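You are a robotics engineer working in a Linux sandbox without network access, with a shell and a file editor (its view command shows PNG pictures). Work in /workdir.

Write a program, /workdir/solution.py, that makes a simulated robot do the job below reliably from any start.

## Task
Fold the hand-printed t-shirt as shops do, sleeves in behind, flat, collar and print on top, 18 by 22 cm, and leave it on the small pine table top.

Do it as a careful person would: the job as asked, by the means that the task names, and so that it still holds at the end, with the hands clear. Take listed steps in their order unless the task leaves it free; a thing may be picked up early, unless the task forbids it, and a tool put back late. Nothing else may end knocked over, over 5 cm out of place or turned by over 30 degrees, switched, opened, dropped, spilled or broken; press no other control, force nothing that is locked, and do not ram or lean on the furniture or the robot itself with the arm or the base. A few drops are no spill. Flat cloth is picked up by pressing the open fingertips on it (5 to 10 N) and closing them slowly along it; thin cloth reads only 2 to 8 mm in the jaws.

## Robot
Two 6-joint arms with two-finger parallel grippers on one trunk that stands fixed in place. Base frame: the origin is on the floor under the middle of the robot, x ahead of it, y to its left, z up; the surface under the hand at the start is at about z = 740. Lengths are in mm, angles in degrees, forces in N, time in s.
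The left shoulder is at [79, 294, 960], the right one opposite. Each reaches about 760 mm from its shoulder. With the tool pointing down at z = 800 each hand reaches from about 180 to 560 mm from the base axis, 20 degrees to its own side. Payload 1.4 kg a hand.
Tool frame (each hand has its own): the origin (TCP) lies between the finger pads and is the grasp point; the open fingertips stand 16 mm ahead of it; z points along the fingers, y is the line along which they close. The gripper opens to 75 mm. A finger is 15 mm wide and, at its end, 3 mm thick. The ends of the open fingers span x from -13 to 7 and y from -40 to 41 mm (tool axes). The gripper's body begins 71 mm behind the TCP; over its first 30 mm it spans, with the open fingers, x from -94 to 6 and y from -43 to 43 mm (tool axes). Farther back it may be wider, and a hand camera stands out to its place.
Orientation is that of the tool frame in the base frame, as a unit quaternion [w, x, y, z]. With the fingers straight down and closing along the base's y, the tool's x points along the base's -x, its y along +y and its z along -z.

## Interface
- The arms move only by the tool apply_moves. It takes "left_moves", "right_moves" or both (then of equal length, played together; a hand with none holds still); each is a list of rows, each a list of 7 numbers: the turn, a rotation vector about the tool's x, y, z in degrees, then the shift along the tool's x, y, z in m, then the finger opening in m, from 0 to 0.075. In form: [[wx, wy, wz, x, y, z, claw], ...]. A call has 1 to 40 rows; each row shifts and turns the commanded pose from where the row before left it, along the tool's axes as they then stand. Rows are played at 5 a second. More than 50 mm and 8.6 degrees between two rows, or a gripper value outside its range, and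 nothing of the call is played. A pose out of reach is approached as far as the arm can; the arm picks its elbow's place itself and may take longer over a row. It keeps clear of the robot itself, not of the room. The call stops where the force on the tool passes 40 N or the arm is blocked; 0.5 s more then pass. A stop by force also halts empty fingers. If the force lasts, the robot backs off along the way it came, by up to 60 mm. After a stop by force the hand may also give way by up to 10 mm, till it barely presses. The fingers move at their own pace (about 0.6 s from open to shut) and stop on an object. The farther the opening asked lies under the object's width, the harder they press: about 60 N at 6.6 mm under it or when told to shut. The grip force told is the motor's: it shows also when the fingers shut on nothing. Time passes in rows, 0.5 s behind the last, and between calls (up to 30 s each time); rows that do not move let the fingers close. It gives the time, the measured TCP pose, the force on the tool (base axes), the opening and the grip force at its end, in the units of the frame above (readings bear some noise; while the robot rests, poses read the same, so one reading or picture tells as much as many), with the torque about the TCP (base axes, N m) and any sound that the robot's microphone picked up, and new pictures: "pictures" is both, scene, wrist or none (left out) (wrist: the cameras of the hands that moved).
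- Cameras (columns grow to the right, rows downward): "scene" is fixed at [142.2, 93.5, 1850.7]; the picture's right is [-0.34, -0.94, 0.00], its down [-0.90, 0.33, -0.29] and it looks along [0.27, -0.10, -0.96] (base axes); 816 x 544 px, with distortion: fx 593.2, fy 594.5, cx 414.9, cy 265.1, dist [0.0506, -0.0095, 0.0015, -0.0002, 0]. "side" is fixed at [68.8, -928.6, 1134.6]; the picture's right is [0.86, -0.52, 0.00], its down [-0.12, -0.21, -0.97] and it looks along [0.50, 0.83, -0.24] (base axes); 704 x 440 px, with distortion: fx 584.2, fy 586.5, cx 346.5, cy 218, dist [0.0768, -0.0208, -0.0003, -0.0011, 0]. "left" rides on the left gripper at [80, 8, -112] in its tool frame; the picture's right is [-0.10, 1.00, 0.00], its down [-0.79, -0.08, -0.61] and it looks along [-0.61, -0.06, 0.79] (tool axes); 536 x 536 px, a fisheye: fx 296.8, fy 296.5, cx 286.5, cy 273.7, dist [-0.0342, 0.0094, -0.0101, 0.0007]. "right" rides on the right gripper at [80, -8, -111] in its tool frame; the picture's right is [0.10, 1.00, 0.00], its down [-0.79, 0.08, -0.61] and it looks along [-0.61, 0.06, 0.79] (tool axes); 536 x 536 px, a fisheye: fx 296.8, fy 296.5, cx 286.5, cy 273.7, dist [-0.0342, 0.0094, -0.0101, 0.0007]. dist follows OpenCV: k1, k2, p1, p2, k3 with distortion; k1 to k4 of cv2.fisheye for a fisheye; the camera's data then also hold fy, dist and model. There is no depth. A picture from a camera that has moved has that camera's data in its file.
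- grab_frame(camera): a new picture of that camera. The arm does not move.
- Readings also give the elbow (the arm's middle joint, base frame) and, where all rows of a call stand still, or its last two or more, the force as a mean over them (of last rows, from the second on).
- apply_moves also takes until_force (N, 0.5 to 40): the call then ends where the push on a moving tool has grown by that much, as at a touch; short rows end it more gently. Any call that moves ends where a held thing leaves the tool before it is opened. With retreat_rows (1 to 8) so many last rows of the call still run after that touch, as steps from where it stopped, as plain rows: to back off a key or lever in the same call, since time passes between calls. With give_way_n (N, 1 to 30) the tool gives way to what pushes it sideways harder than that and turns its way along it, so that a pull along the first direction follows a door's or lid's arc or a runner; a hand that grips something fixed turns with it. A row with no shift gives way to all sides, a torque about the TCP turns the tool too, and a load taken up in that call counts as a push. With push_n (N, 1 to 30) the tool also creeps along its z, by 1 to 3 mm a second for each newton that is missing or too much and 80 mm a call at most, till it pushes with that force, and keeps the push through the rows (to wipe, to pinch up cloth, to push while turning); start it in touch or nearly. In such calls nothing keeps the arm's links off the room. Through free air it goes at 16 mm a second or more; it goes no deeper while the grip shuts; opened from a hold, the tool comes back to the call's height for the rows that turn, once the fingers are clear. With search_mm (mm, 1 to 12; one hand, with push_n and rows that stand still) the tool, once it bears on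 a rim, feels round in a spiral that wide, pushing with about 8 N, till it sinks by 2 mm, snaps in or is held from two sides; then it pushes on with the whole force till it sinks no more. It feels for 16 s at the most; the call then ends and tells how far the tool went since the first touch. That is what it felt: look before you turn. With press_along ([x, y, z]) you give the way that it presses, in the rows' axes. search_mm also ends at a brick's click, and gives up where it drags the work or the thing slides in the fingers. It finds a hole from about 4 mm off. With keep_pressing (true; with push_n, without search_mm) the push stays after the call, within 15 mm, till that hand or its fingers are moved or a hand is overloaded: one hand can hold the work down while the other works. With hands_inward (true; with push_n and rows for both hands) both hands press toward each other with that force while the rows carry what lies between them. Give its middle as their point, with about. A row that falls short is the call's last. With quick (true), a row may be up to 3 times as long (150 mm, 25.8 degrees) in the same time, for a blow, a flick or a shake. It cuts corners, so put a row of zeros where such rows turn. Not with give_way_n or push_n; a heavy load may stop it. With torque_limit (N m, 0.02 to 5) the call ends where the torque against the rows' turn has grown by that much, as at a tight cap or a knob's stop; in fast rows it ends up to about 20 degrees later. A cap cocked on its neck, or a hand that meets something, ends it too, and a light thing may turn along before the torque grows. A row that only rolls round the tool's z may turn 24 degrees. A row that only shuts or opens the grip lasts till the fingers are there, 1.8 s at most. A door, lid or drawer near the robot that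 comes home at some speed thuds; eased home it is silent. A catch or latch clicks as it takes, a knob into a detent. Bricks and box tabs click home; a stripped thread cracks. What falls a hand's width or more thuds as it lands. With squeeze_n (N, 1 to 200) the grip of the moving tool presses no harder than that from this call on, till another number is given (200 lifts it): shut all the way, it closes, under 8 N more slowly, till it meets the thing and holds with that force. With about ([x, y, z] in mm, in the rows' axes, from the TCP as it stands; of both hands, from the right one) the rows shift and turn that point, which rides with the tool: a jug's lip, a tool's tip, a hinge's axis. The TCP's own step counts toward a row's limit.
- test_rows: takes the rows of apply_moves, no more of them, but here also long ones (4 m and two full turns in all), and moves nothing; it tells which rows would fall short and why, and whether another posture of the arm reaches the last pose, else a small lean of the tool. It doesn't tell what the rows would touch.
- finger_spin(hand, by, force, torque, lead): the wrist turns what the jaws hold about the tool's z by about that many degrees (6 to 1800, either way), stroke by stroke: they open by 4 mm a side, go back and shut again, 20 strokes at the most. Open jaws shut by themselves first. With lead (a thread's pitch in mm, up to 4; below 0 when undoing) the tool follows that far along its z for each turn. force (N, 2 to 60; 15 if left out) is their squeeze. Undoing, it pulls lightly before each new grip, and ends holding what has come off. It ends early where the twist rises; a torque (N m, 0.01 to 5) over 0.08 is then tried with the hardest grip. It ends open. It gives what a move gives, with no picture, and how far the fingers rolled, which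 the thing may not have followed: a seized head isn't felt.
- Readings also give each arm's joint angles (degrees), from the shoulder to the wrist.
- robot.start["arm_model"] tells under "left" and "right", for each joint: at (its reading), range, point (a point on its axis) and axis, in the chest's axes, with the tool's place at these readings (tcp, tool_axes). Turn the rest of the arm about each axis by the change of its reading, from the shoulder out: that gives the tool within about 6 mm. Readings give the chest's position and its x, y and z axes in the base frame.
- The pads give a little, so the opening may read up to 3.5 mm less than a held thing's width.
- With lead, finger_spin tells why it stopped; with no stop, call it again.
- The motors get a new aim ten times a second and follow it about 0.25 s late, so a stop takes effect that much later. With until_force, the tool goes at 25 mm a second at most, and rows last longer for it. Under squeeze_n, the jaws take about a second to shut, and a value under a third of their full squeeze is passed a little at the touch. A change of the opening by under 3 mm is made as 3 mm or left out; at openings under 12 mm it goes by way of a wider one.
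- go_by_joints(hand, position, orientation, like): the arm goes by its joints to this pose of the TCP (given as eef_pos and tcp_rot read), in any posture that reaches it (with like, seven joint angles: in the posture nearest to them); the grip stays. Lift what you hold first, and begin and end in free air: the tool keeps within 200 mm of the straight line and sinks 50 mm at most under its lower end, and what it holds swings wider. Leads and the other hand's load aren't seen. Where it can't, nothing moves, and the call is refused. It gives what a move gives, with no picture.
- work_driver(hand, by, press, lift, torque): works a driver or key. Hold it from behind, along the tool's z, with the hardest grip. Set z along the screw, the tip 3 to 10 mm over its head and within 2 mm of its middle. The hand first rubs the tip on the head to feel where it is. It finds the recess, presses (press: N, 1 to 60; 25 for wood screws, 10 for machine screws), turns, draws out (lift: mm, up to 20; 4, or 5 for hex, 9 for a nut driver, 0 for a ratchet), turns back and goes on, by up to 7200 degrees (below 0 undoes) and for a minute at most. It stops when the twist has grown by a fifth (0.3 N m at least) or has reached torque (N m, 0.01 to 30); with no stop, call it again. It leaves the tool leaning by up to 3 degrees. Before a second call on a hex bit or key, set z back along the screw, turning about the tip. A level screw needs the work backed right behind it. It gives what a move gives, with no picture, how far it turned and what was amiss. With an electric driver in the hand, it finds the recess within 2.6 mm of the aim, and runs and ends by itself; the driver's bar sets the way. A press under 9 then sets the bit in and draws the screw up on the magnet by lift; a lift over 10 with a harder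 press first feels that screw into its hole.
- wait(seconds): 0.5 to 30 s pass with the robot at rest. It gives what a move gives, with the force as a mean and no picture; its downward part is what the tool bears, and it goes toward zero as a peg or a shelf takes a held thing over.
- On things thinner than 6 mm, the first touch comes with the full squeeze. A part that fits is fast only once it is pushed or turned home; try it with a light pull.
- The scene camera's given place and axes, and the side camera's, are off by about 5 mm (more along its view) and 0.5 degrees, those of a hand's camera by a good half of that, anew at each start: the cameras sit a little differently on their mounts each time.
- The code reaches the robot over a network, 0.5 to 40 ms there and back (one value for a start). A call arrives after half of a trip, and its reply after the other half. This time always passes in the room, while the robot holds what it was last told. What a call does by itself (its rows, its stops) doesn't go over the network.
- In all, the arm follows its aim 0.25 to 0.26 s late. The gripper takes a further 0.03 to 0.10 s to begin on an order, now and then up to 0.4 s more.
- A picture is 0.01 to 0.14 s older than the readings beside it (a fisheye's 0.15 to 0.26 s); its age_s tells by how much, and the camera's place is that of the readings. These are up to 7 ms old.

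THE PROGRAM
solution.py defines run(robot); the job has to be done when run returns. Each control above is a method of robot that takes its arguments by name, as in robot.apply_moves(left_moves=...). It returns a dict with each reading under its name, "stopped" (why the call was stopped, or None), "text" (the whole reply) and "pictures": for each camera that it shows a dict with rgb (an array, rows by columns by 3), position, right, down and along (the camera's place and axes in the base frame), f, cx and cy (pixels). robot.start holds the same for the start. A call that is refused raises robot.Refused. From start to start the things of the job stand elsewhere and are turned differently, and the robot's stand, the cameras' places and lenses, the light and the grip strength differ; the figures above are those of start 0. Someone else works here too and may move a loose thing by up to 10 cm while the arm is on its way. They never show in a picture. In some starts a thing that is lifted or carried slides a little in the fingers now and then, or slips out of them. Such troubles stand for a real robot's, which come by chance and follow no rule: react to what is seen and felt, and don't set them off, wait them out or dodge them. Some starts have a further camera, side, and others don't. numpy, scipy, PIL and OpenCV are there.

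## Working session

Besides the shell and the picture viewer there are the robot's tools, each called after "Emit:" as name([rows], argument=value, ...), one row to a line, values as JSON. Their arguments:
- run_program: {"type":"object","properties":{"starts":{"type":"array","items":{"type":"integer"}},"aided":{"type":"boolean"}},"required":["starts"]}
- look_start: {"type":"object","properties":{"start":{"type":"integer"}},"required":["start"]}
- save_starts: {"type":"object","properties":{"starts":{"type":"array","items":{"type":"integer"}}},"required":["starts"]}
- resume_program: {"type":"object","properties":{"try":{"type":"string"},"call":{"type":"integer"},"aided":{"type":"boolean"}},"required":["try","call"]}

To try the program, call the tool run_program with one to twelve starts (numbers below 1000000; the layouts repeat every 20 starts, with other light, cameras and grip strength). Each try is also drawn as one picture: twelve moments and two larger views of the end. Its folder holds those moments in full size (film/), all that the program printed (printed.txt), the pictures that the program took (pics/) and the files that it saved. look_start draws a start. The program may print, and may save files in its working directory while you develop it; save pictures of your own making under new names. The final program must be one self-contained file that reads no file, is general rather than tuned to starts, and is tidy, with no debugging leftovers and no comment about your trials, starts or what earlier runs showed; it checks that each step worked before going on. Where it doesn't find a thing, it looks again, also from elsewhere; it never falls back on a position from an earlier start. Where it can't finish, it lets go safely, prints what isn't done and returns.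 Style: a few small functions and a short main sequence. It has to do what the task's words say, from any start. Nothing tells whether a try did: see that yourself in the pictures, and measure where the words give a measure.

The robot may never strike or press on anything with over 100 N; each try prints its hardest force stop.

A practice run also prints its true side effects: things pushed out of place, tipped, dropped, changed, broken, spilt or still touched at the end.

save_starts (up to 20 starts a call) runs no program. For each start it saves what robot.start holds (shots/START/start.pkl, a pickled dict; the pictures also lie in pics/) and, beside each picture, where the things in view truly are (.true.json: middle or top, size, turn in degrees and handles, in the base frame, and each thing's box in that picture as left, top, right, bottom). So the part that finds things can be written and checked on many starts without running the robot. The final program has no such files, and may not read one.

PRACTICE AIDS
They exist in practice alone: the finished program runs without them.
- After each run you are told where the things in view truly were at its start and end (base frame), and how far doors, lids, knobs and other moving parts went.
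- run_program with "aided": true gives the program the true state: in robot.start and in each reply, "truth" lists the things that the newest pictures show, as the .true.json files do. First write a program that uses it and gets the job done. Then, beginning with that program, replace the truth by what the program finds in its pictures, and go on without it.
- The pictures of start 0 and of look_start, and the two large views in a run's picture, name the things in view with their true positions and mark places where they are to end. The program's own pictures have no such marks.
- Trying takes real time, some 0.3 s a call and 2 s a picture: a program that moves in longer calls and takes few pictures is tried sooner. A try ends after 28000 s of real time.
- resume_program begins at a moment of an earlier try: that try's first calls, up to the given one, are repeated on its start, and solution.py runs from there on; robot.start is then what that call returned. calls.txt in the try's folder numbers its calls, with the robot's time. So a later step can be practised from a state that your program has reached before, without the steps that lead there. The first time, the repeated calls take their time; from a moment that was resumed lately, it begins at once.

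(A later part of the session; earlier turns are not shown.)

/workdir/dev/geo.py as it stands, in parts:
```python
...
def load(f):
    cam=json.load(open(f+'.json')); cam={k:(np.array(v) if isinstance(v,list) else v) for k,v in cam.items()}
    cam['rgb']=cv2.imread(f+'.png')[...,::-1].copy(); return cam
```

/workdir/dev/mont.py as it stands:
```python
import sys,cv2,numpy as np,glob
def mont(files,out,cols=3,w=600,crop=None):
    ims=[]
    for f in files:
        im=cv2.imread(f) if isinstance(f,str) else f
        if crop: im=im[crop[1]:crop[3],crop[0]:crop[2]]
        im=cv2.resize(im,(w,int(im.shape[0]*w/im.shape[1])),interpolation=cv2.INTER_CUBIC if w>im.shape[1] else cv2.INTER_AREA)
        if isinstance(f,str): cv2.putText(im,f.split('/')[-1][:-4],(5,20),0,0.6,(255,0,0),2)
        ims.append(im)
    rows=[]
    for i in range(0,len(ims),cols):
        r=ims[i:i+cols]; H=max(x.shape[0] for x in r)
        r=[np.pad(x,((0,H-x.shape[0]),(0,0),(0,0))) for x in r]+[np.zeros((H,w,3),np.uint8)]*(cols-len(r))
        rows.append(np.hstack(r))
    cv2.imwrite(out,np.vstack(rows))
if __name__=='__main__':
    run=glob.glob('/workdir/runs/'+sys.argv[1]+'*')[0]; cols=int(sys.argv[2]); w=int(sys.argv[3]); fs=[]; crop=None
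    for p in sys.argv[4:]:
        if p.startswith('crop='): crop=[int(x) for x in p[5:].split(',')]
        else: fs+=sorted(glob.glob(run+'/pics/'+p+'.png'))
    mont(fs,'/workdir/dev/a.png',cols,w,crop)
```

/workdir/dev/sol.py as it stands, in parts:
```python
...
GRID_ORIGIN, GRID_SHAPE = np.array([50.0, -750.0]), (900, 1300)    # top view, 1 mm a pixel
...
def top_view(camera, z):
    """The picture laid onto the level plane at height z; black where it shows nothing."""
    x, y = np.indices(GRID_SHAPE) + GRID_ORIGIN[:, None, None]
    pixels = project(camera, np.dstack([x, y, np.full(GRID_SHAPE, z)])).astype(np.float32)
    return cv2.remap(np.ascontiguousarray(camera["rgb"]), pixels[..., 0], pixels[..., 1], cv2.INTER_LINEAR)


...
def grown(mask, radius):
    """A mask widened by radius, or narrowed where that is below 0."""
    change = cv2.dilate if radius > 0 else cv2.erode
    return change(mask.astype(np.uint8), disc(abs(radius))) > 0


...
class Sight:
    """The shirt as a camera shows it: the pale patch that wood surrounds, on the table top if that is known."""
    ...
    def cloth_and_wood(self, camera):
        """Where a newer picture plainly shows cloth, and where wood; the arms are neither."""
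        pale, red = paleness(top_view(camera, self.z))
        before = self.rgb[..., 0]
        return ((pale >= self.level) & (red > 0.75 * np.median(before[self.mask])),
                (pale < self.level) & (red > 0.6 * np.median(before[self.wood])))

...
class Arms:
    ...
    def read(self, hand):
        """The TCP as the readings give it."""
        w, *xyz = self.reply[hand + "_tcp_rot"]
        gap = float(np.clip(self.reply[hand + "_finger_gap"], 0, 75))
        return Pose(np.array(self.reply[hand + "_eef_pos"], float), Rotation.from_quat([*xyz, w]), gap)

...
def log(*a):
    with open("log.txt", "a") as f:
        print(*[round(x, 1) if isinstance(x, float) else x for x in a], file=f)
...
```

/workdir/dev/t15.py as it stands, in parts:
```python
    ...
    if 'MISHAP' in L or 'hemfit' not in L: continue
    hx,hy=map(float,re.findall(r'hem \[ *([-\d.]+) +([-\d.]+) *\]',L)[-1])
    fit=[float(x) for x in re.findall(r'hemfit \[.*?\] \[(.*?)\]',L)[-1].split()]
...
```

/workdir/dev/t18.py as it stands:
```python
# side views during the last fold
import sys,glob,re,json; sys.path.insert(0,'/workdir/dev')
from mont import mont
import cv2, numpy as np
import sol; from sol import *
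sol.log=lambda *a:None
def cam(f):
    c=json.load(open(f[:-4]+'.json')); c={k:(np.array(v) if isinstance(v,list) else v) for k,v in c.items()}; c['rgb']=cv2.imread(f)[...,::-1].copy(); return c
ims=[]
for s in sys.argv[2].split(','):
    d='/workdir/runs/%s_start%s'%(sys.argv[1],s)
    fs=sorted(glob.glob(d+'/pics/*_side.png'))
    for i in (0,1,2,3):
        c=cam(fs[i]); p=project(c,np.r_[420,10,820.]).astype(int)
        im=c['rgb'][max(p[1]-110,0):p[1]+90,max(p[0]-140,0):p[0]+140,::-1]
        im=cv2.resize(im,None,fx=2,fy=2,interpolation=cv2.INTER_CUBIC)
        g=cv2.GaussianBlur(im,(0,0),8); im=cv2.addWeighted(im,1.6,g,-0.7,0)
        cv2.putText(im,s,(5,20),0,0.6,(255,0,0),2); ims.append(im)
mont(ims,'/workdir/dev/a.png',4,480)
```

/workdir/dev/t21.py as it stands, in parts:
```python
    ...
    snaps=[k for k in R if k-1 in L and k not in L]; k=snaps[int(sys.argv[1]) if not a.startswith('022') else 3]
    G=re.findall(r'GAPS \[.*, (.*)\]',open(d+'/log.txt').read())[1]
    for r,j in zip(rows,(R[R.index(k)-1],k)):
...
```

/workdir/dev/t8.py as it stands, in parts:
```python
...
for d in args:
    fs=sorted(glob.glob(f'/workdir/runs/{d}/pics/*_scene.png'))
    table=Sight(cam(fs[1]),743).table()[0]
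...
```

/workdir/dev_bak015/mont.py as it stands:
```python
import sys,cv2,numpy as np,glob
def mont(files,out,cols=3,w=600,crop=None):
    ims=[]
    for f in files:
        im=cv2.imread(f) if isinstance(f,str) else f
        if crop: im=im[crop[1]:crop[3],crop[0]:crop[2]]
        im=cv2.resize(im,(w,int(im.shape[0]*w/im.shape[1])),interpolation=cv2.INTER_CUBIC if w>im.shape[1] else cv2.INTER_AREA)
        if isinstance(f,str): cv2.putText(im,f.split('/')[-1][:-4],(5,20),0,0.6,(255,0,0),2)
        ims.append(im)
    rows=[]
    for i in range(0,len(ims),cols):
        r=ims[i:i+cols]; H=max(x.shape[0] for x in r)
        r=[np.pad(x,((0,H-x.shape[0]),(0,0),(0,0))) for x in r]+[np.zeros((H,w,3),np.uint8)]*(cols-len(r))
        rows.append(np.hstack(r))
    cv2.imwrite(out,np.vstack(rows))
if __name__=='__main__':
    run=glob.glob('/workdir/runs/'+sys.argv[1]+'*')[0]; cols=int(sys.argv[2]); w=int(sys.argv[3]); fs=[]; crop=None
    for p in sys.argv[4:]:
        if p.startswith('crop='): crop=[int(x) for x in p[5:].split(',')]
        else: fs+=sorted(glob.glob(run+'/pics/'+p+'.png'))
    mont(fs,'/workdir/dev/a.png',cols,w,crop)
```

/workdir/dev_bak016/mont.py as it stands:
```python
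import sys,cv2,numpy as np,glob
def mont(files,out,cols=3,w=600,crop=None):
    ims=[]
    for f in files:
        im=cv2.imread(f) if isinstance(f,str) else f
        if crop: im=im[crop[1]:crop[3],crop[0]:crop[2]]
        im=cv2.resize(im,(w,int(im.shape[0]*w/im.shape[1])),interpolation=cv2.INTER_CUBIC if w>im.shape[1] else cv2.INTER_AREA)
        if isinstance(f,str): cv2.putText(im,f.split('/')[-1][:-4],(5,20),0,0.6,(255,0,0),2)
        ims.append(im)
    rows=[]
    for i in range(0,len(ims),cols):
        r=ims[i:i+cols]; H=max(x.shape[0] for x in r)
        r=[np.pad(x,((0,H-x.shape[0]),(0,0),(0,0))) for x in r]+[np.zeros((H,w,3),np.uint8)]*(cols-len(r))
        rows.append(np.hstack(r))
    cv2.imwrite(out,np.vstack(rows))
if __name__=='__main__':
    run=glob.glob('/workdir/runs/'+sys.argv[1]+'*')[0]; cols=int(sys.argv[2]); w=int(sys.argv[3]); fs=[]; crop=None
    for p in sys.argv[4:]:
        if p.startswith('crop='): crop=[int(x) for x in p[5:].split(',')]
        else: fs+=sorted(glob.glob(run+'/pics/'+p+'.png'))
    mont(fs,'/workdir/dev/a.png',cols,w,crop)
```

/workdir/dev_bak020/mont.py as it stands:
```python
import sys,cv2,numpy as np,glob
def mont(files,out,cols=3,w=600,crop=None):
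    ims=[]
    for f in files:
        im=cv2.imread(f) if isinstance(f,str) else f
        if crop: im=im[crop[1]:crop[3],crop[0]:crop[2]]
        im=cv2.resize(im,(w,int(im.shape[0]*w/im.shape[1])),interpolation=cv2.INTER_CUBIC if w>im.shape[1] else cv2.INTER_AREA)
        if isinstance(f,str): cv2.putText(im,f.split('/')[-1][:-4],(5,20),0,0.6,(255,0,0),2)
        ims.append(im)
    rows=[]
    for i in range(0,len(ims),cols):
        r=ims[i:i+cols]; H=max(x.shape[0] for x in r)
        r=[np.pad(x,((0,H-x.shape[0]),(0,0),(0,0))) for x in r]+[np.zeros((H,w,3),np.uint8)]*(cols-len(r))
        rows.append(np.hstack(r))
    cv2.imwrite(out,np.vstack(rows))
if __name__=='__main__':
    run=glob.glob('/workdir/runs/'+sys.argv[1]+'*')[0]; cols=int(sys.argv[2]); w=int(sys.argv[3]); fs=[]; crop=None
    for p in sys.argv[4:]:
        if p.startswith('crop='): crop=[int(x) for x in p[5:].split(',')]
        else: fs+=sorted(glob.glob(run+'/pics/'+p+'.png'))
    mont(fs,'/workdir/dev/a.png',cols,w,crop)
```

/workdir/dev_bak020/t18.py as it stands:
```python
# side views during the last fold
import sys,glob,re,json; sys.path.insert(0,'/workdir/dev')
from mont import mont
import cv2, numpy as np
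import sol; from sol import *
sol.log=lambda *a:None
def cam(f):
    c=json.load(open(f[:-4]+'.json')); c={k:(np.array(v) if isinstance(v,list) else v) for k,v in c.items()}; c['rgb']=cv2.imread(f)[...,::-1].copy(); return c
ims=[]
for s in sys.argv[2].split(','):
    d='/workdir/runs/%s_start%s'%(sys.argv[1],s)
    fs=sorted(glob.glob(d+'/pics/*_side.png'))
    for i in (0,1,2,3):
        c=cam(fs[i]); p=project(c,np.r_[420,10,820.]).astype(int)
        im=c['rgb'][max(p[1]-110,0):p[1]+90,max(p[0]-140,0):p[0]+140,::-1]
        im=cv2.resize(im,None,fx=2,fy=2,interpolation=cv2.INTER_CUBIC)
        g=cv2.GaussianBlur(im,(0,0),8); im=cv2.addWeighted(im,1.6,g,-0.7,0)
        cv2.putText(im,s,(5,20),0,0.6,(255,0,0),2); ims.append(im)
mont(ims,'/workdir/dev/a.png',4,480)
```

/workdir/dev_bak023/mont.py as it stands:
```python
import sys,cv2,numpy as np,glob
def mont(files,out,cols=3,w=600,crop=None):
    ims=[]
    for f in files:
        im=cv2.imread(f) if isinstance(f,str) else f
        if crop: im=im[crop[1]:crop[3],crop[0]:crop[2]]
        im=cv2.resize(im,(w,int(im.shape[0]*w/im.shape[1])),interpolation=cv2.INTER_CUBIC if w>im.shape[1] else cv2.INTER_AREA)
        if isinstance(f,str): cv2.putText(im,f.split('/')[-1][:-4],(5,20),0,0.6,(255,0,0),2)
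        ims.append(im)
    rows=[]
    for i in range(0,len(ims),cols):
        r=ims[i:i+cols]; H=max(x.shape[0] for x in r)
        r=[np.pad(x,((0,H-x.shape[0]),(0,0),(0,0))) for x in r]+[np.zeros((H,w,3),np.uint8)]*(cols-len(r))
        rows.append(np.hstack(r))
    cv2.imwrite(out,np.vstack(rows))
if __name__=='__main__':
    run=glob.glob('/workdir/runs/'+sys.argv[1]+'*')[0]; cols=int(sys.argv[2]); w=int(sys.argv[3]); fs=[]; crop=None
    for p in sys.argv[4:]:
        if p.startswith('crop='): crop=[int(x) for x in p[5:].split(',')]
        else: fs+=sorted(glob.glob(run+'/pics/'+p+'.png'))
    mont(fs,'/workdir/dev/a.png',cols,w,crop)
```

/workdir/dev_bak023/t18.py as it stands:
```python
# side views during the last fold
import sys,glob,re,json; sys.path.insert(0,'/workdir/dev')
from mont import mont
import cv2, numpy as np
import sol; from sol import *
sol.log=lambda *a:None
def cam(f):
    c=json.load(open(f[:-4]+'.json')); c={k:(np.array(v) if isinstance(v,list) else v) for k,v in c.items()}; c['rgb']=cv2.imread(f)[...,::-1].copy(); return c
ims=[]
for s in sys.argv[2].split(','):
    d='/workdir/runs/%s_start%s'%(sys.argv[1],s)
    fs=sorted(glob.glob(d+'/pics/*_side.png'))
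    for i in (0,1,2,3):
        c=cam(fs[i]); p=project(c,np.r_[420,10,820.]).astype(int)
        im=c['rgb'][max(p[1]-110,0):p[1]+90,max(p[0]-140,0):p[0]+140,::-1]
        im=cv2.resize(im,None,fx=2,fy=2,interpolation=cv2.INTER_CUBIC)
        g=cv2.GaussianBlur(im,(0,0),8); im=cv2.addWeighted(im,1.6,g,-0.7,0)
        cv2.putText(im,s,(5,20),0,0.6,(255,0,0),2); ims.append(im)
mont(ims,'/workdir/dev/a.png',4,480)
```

View /workdir/dev/a.png

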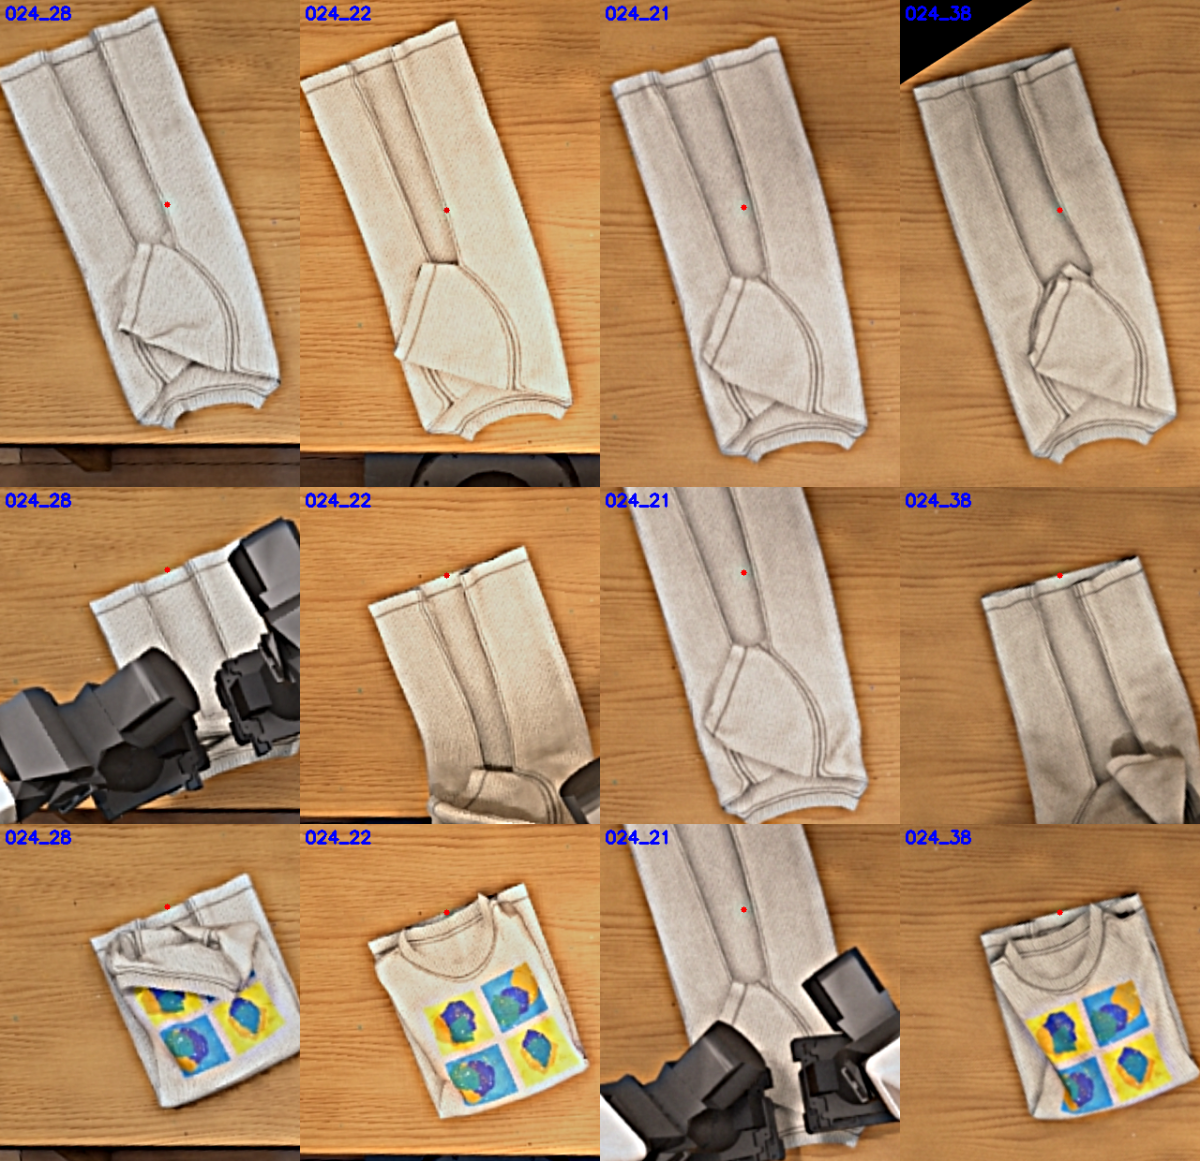

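```bash
cd /workdir && cat > dev/t22.py <<'E'
import sys,glob,re,json; sys.path.insert(0,'/workdir/dev')
from mont import mont
import cv2, numpy as np
import sol; from sol import *
sol.log=lambda *a:None; sol.log_look=lambda *a:None
def cam(f):
    c=json.load(open(f[:-4]+'.json')); c={k:(np.array(v) if isinstance(v,list) else v) for k,v in c.items()}; c['rgb']=cv2.imread(f)[...,::-1].copy(); return c
ims=[]
for a in sys.argv[1:]:
    d='/workdir/runs/'+a.replace('_','_start')
    fs=sorted(glob.glob(d+'/pics/*_scene.png')); L=open(d+'/log.txt').read()
    hx,hy=map(float,re.findall(r'hem \[ *([-\d.]+) +([-\d.]+) *\]',L)[-1])
    table=Sight(cam(fs[1]),743).table()[0]
    s=Sight(cam(fs[11]),743,table); c=cam(fs[13])
    cloth,wood=s.cloth_and_wood(c)
    im=top_view(c,743)[...,::-1].copy()
    im[grown(cloth,1)&grown(wood,1)]=(255,0,0)
    cv2.circle(im,(int(hy-GRID_ORIGIN[1]),int(hx-GRID_ORIGIN[0])),3,(0,0,255),-1)
    im=im[300:560,610:930][::-1,::-1].copy(); ims.append(cv2.resize(im,None,fx=2,fy=2))
mont(ims,'/workdir/dev/a.png',3,620)
E
python3 dev/t22.py 024_28 024_22 024_38; n=$(grep -n "shoulders" runs/024_start28/log.txt | tail -1 | cut -d: -f1); sed -n "$((n)),$((n+75))p" runs/024_start28/log.txt | cut -c1-150 | tail -48
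```

```text
   miss right [-1.8  5.2 -8.2] stretch 298.8 tilt 20.1
[106] t=172.9 real=1850 {'push_n': 7.5} stop=None
      l tip [314.1  23.3 742.2] off [ 6.9 -9.1 11.1] [-1.6 -2.1  0.1] F [-2.4, 1.3, 9.5] gap 4.2
      r tip [365.1 -91.8 741.8] off [ 4.6  5.4 10.6] [ 1.1 -0.9 -0.1] F [-2.8, -1.3, 8.2] gap 4.2
   GAPS [4.2, 4.2]
[107] t=177.1 real=1930 {} stop=None
      l tip [253.3  -7.8 961.1] off [ 1.  -2.  -8.9] [-0.2  0.2 -0.7] F [-0.1, 0.7, -1.1] gap 4.2
      r tip [ 311.3 -138.2  966.6] off [ 3.   2.1 -3.4] [ 0.3 -0.1 -0. ] F [1.3, 1.4, 0.2] gap 4.2
   hemfit [207.6   0.    0. ] [204.9  24.4   0.4] 222
   hem [521.2   1. ] -162.9
[108] t=181.2 real=1991 {} stop=None
      l tip [412.8  42.5 808.5] off [ 0.5 -1.3  0.8] [-0.2 -0.8  0.2] F [-0.7, -0.1, 1.2] gap 4.2
      r tip [453.4 -94.4 807.1] off [-1.7  1.1 -0.6] [-0.1  0.   0. ] F [-1.7, -0.9, -0.5] gap 4.2
[109] t=182.1 real=2009 {} stop=None
      l tip [412.8  42.5 808.6] off [ 0.5 -1.3  0.9] [-0.2 -0.8  0.2] F [-0.6, 0.2, -0.4] gap 4.2
      r tip [453.4 -94.4 807.1] off [-1.7  1.1 -0.6] [-0.1  0.   0. ] F [-1.5, 0.0, 1.1] gap 4.2
[110] t=183.5 real=2047 {} stop=None
      l tip [412.   43.8 806.8] off [-0.3  0.  -0.9] [ 0.2 -0.2 -0.3] F [-1.3, 0.0, -1.0] gap 24.0
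      r tip [453.9 -94.7 807.4] off [-1.2  0.9 -0.3] [ 0.  -0.1 -0. ] F [-0.7, 0.0, -0.9] gap 24.3
[111] t=184.8 real=2069 {} stop=None
      l tip [459.9  59.3 797.6] off [-0.3  0.8 -0.2] [ 0.3 -0.2 -0.1] F [-2.5, 0.7, 0.4] gap 24.0
      r tip [503.1 -79.8 799.1] off [0.2 1.  1.3] [ 0.2 -0.6 -0.1] F [-2.3, -1.0, 0.9] gap 24.3
[112] t=185.9 real=2092 {} stop=None
      l tip [457.8  61.2 843.3] off [ -2.    2.  -11.7] [0.8 0.8 0. ] F [-0.2, -0.3, -0.1] gap 24.0
      r tip [500.2 -81.  841.3] off [ -2.9  -1.2 -13.7] [-0.6  0.9 -0.1] F [0.4, 0.1, -1.1] gap 24.3
PACKET 184.6 204.6 122.1
   truth {'centre': [417.0, -33.0, 757.0], 'corners': [[298.0, 13.0, 758.0], [369.0, -150.0, 746.0], [545.0, -76.0, 742.0], [476.0, 89.0, 753.0]], 'to
[113] t=190.3 real=2114 {} stop=None
      l tip [212.8 522.6 977.1] off [ 0.4  0.1 -0.2] [-0.1 -0.1 -0.3] F [0.6, -0.4, -0.5] gap 24.0
      r tip [ 201.1 -528.5  978.3] off [ 0.6  0.6 -0.3] [-0.1 -0.3  0.5] F [-1.2, 2.0, -0.4] gap 24.3
[114] t=194.4 real=2119 {} stop=None
      l tip [360.4  -7.7 809.3] off [ 2.5 -0.9  6.3] [-0.4 -0.7  0.4] F [0.2, -0.4, 0.1] gap 0.0
      r tip [ 406.5 -114.1  808.3] off [ 3.4 -0.4  5.3] [ 0.2 -0.5 -0.8] F [-0.5, -0.2, -0.2] gap 0.0
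[115] t=195.5 real=2126 {} stop=None
      l tip [358.   -6.7 781.4] off [ 2.5 -0.7  4.7] [-0.3 -0.6  0.4] F [0.1, -0.7, 1.1] gap 0.0
      r tip [ 402.3 -113.8  782.4] off [ 2.6 -0.5  4.7] [ 0.1 -0.5 -0.5] F [0.4, 0.6, -0.1] gap 0.0
   sweepz [41.4 42.4]
[116] t=196.4 real=2139 {} stop=None
      l tip [357.7  -6.3 773. ] off [ 2.2 -0.1  4.7] [-0.3 -0.6  0.4] F [0.1, -0.2, 0.4] gap 0.0
      r tip [ 402.5 -113.5  772.4] off [ 1.9 -0.3  4.1] [ 0.1 -0.4 -0.4] F [-1.5, -0.4, 1.1] gap 0.0
   sweepz [33.  32.4]
[117] t=197.8 real=2163 {} stop=None
      l tip [401.9  13.  771.2] off [-0.7 -0.1  2.9] [-0.2 -0.5  0.1] F [-2.6, 0.8, -0.4] gap 0.0
      r tip [446.7 -94.  770.5] off [-1.4 -0.5  1.6] [ 0.1 -0.4 -0.4] F [-1.5, -0.3, 0.6] gap 0.0
   sweepz [31.2 30.5]
[118] t=199.1 real=2194 {} stop=None
      l tip [451.7  33.  773.3] off [-0.7  0.1  3.2] [-0.  -0.6  0. ] F [-2.4, 1.3, 0.1] gap 0.0
      r tip [498.3 -73.  774.9] off [0.1 0.5 3.5] [ 0.1 -0.5 -0.4] F [-1.4, -1.2, 1.2] gap 0.0
```

View /workdir/dev/a.png

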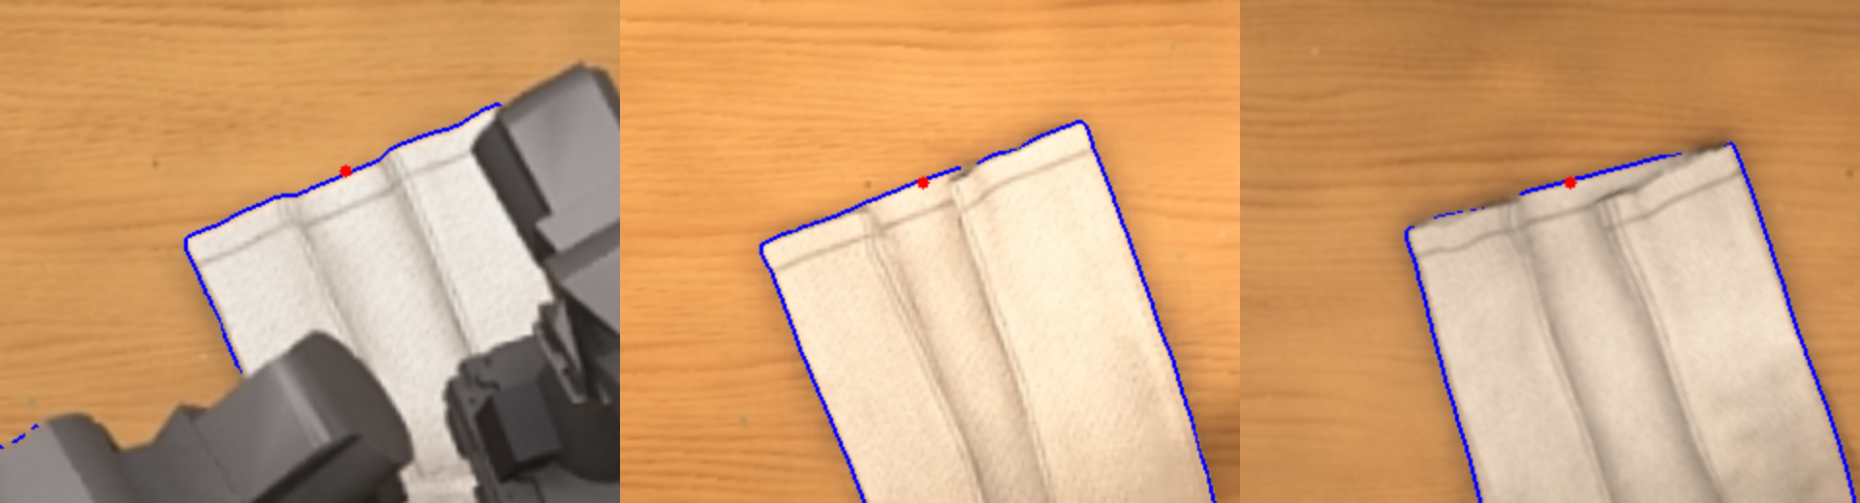

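```bash
cd /workdir && for s in 28 22 33 37; do n=$(grep -n "shoulders" runs/024_start$s/log.txt | tail -1 | cut -d: -f1); echo "== $s"; sed -n "$((n)),$((n+45))p" runs/024_start$s/log.txt | grep -E "calibrate|miss|GAPS" | cut -c1-150; done; ls runs/024_start28/pics | tr '\n' ' ' | sed 's/\.json//g' | cut -c1-2500; cat dev/t21.py
```

```text
== 28
calibrate left [  7.8  -4.9 -10.9   1.4   1.5   4.8] 182
calibrate right [  3.   -8.  -19.7  -0.9   5.1   4.2] 163
calibrate left [ 5.8 -1.  -6.2 -0.1  1.5  5.1] 103
   miss left [ 2.3 -0.   0.8] stretch 288.2 tilt 22.7
calibrate right [  0.5  -5.5 -15.8  -0.7   4.9   4.5] 82
   miss right [-1.8  5.2 -8.2] stretch 298.8 tilt 20.1
   GAPS [4.2, 4.2]
== 22
calibrate left [ -0.5  -3.7 -10.4   1.8   0.5  -6. ] 171
calibrate right [ -7.2 -12.4 -17.2  -2.4   3.7   2.7] 132
calibrate left [-3.1 -4.7 -8.9  2.   1.  -5.8] 96
   miss left [ 3.9 -5.9 -0.8] stretch 276.1 tilt 21.3
calibrate right [ -8.6  -9.8 -13.   -2.4   4.3   2.5] 83
   miss right [-0.9  2.7 -3.5] stretch 293.7 tilt 20.4
   GAPS [3.8, 4.3]
== 33
calibrate left [  8.6   3.7 -15.5   3.6   1.5   3.7] 131
calibrate right [ 13.  -10.8  -2.3  -3.8  -0.2  -1.7] 127
calibrate left [  7.    6.1 -10.9   2.6   1.6   4. ] 78
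   miss left [ 0.8 -1.8 -0.6] stretch 242.4 tilt 22.3
calibrate right [ 11.5 -11.6   2.3  -3.4   0.7  -2.3] 102
   miss right [-1.4 -1.   8.8] stretch 283.0 tilt 20.5
   GAPS [3.5, 4.2]
== 37
calibrate left [ -8.9   0.  -13.5  -0.3   1.4   3.6] 166
calibrate right [-11.2   2.6  -4.9   1.2   0.3   1.5] 156
calibrate left [-11.7   0.8  -8.4  -1.3   1.7   3.9] 110
   miss left [-1.4 -2.9 -2.2] stretch 265.4 tilt 21.9
calibrate right [-16.    5.   -0.8   1.2   0.7   1.1] 85
   miss right [-3.8  3.7  5.1] stretch 296.1 tilt 19.8
   GAPS [2.4, 4.2]
000_left 000_left.png 000_right 000_right.png 000_scene 000_scene.png 000_side 000_side.png 004_scene 004_scene.png 007_left 007_left.png 007_right 007_right.png 008_scene 008_scene.png 023_scene 023_scene.png 025_left 025_left.png 025_right 025_right.png 027_scene 027_scene.png 031_left 031_left.png 031_right 031_right.png 034_left 034_left.png 035_right 035_right.png 041_left 041_left.png 042_right 042_right.png 051_left 051_left.png 052_right 052_right.png 062_left 062_left.png 063_right 063_right.png 069_scene 069_scene.png 071_left 071_left.png 071_right 071_right.png 073_scene 073_scene.png 089_scene 089_scene.png 091_left 091_left.png 091_right 091_right.png 093_scene 093_scene.png 098_left 098_left.png 098_right 098_right.png 101_left 101_left.png 102_right 102_right.png 108_left 108_left.png 109_right 109_right.png 118_left 118_left.png 119_right 119_right.png 129_left 129_left.png 130_right 130_right.png 136_scene 136_scene.png 138_left 138_left.png 138_right 138_right.png 139_scene 139_scene.png 158_scene 158_scene.png 160_left 160_left.png 160_right 160_right.png 161_scene 161_scene.png 166_left 166_left.png 166_right 166_right.png 168_left 168_left.png 169_right 169_right.png 172_side 172_side.png 173_scene 173_scene.png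 176_side 176_side.png 179_side 179_side.png 184_scene 184_scene.png 185_side 185_side.png 186_scene 186_scene.png 195_left 195_left.png 196_right 196_right.png 198_side 198_side.png 202_scene 202_scene.png 203_side 203_side.png 204_scene 204_scene.png 217_scene 217_scene.png 218_side 218_side.png 219_scene 219_scene.png 
# right hand before/after the second-side pinch
import sys,glob,cv2,numpy as np,re
sys.path.insert(0,'/workdir/dev')
from mont import mont
rows=[[],[]]
for a in sys.argv[2:]:
    d='/workdir/runs/'+a.replace('_','_start')
    R=sorted(int(f[-13:-10]) for f in glob.glob(d+'/pics/*_right.png')); L=set(int(f[-12:-9]) for f in glob.glob(d+'/pics/*_left.png'))
    snaps=[k for k in R if k-1 in L and k not in L]; k=snaps[int(sys.argv[1]) if not a.startswith('022') else 3]
    G=re.findall(r'GAPS \[.*, (.*)\]',open(d+'/log.txt').read())[1]
    for r,j in zip(rows,(R[R.index(k)-1],k)):
        im=cv2.imread(d+'/pics/%03d_right.png'%j)[150:340,170:360]; im=cv2.resize(im,None,fx=2,fy=2,interpolation=cv2.INTER_CUBIC); g=cv2.GaussianBlur(im,(0,0),8); im=cv2.addWeighted(im,2.0,g,-1.1,0)
        cv2.putText(im,a+' '+G,(4,24),0,0.9,(255,0,0),2); r.append(im)
n=len(rows[0])//2
mont(rows[0][:n]+rows[1][:n]+rows[0][n:]+rows[1][n:],'/workdir/dev/a.png',n,300)
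```

```bash
cd /workdir && cat > dev/t23.py <<'E'
# hand views at the shoulder pinch (before / after closing)
import sys,glob,cv2,numpy as np,re
sys.path.insert(0,'/workdir/dev')
from mont import mont
ims=[]
for a in sys.argv[1:]:
    d='/workdir/runs/'+a.replace('_','_start')
    R=sorted(int(f[-13:-10]) for f in glob.glob(d+'/pics/*_right.png')); L=sorted(int(f[-12:-9]) for f in glob.glob(d+'/pics/*_left.png'))
    side=int(sorted(glob.glob(d+'/pics/*_scene.png'))[0][-13:-10])
    both=[k for k in R if k in L]; k=both[-1]
    for h,js in (('left',(k,min(j for j in L if j>k))),('right',(k,min(j for j in R if j>k)))):
      for j in js:
        im=cv2.imread(d+'/pics/%03d_%s.png'%(j,h))[90:370,130:440]; im=cv2.resize(im,None,fx=2,fy=2,interpolation=cv2.INTER_CUBIC); g=cv2.GaussianBlur(im,(0,0),8); im=cv2.addWeighted(im,2.0,g,-1.1,0)
        cv2.putText(im,a+' '+h,(4,24),0,0.9,(255,0,0),2); ims.append(im)
mont(ims,'/workdir/dev/a.png',4,440)
E
python3 dev/t23.py 024_28 024_22 024_37 024_38
```

```text
(no output)
```

View /workdir/dev/a.png

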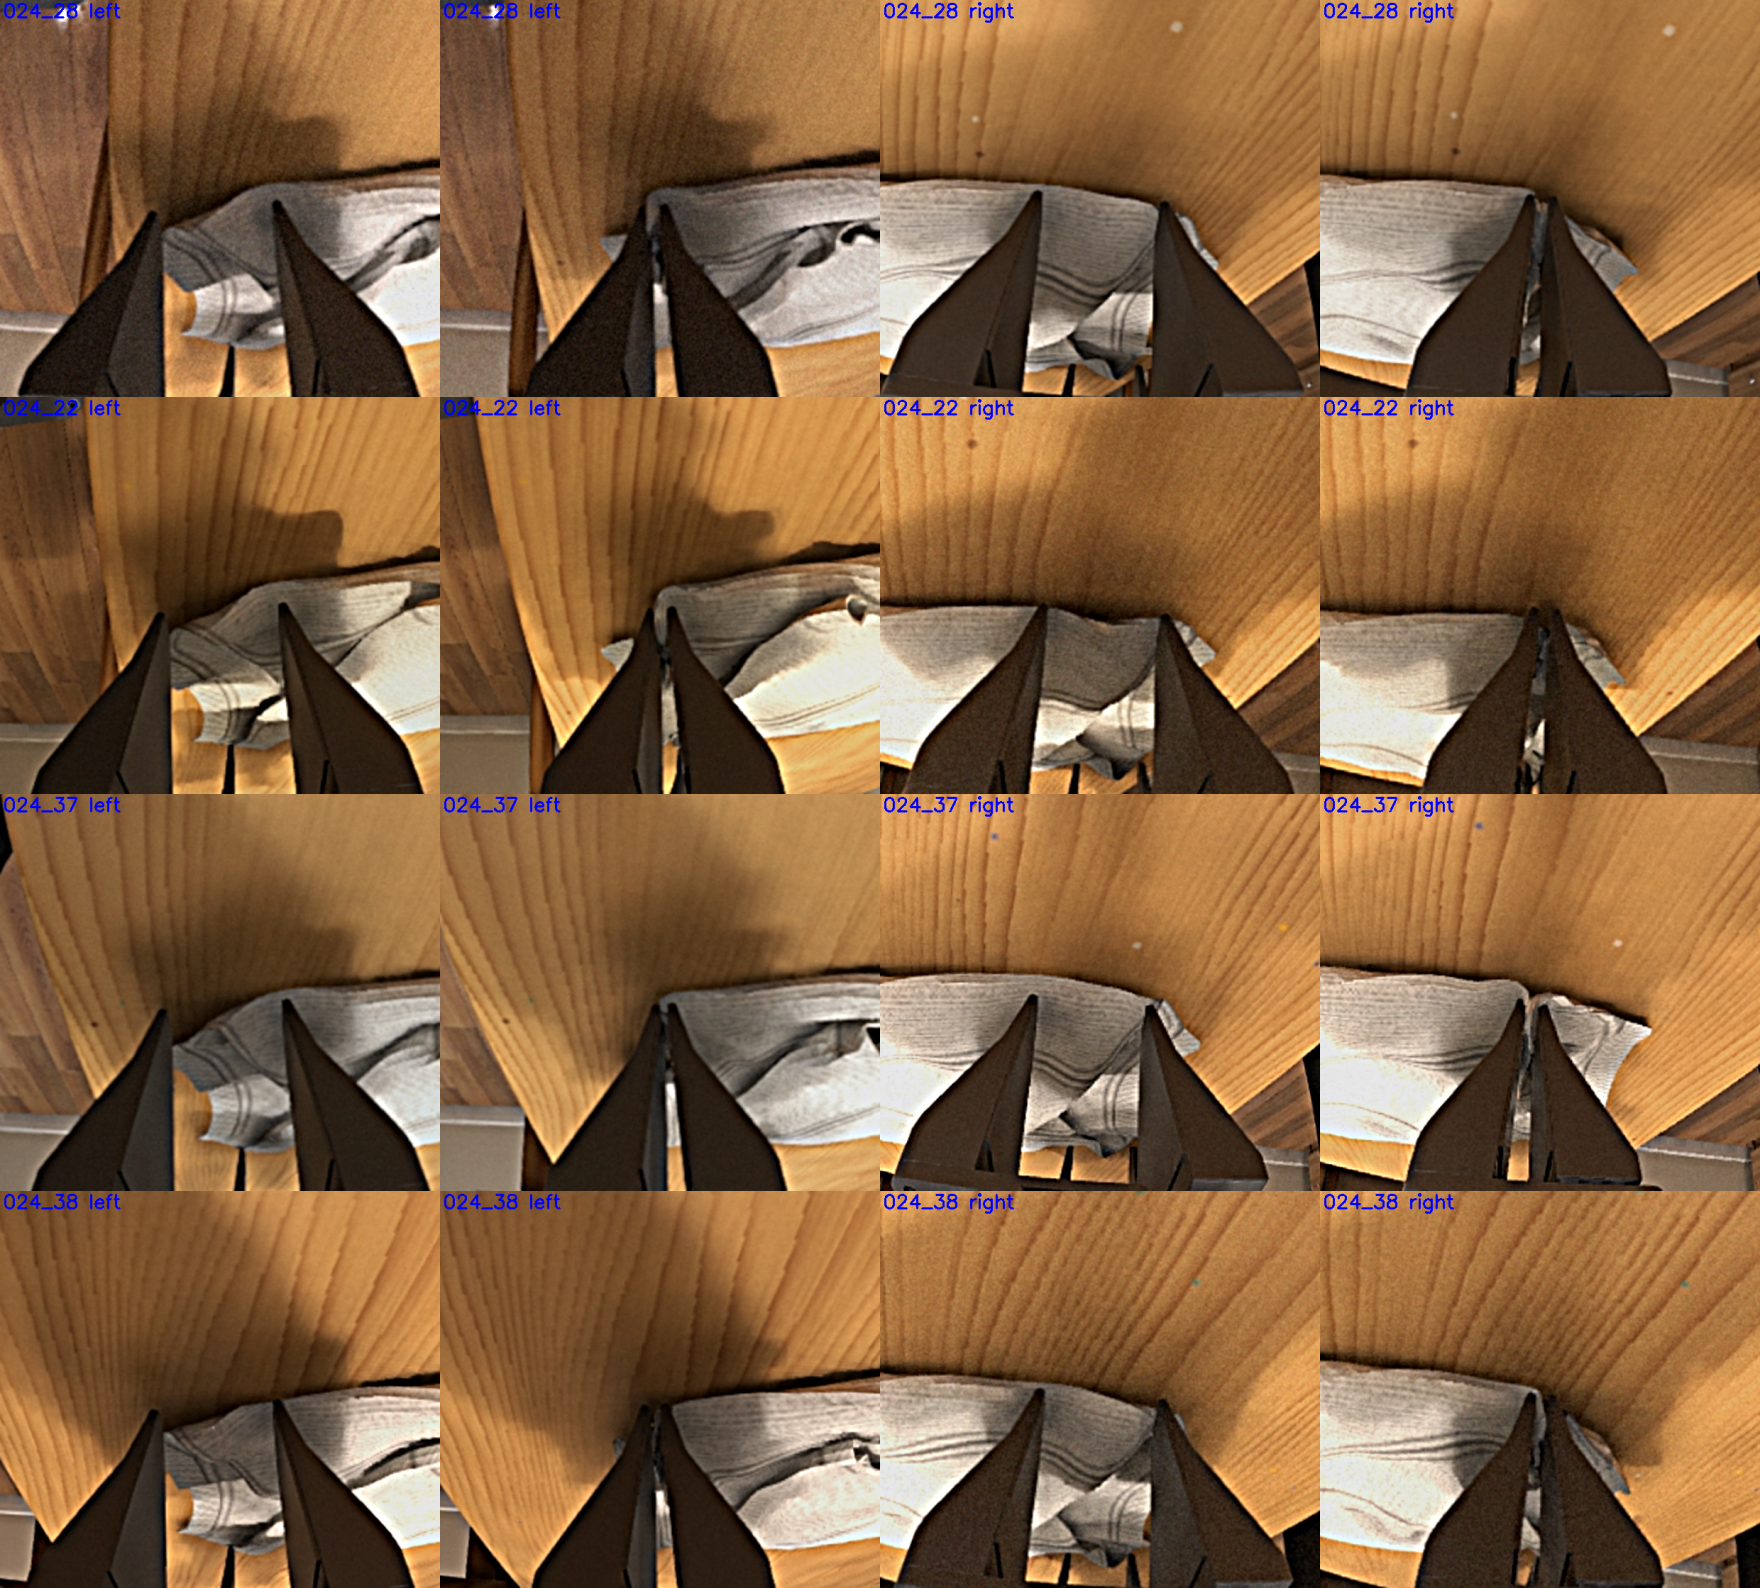

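```bash
cd /workdir && for s in 20 21 22 28 29 30 33 34 35 37 38 39; do echo -n "$s:$(ls runs/024_start$s/pics/*_side.png 2>/dev/null | wc -l) "; done; sed -i 's/for i in (0,1,2,3):/for i in (1,2,3,4):/' dev/t18.py; python3 dev/t18.py 024 28,20,22,30 || true
```

```text
20:8 21:8 22:8 28:8 29:9 30:8 33:8 34:8 35:8 37:8 38:8 39:8 
```

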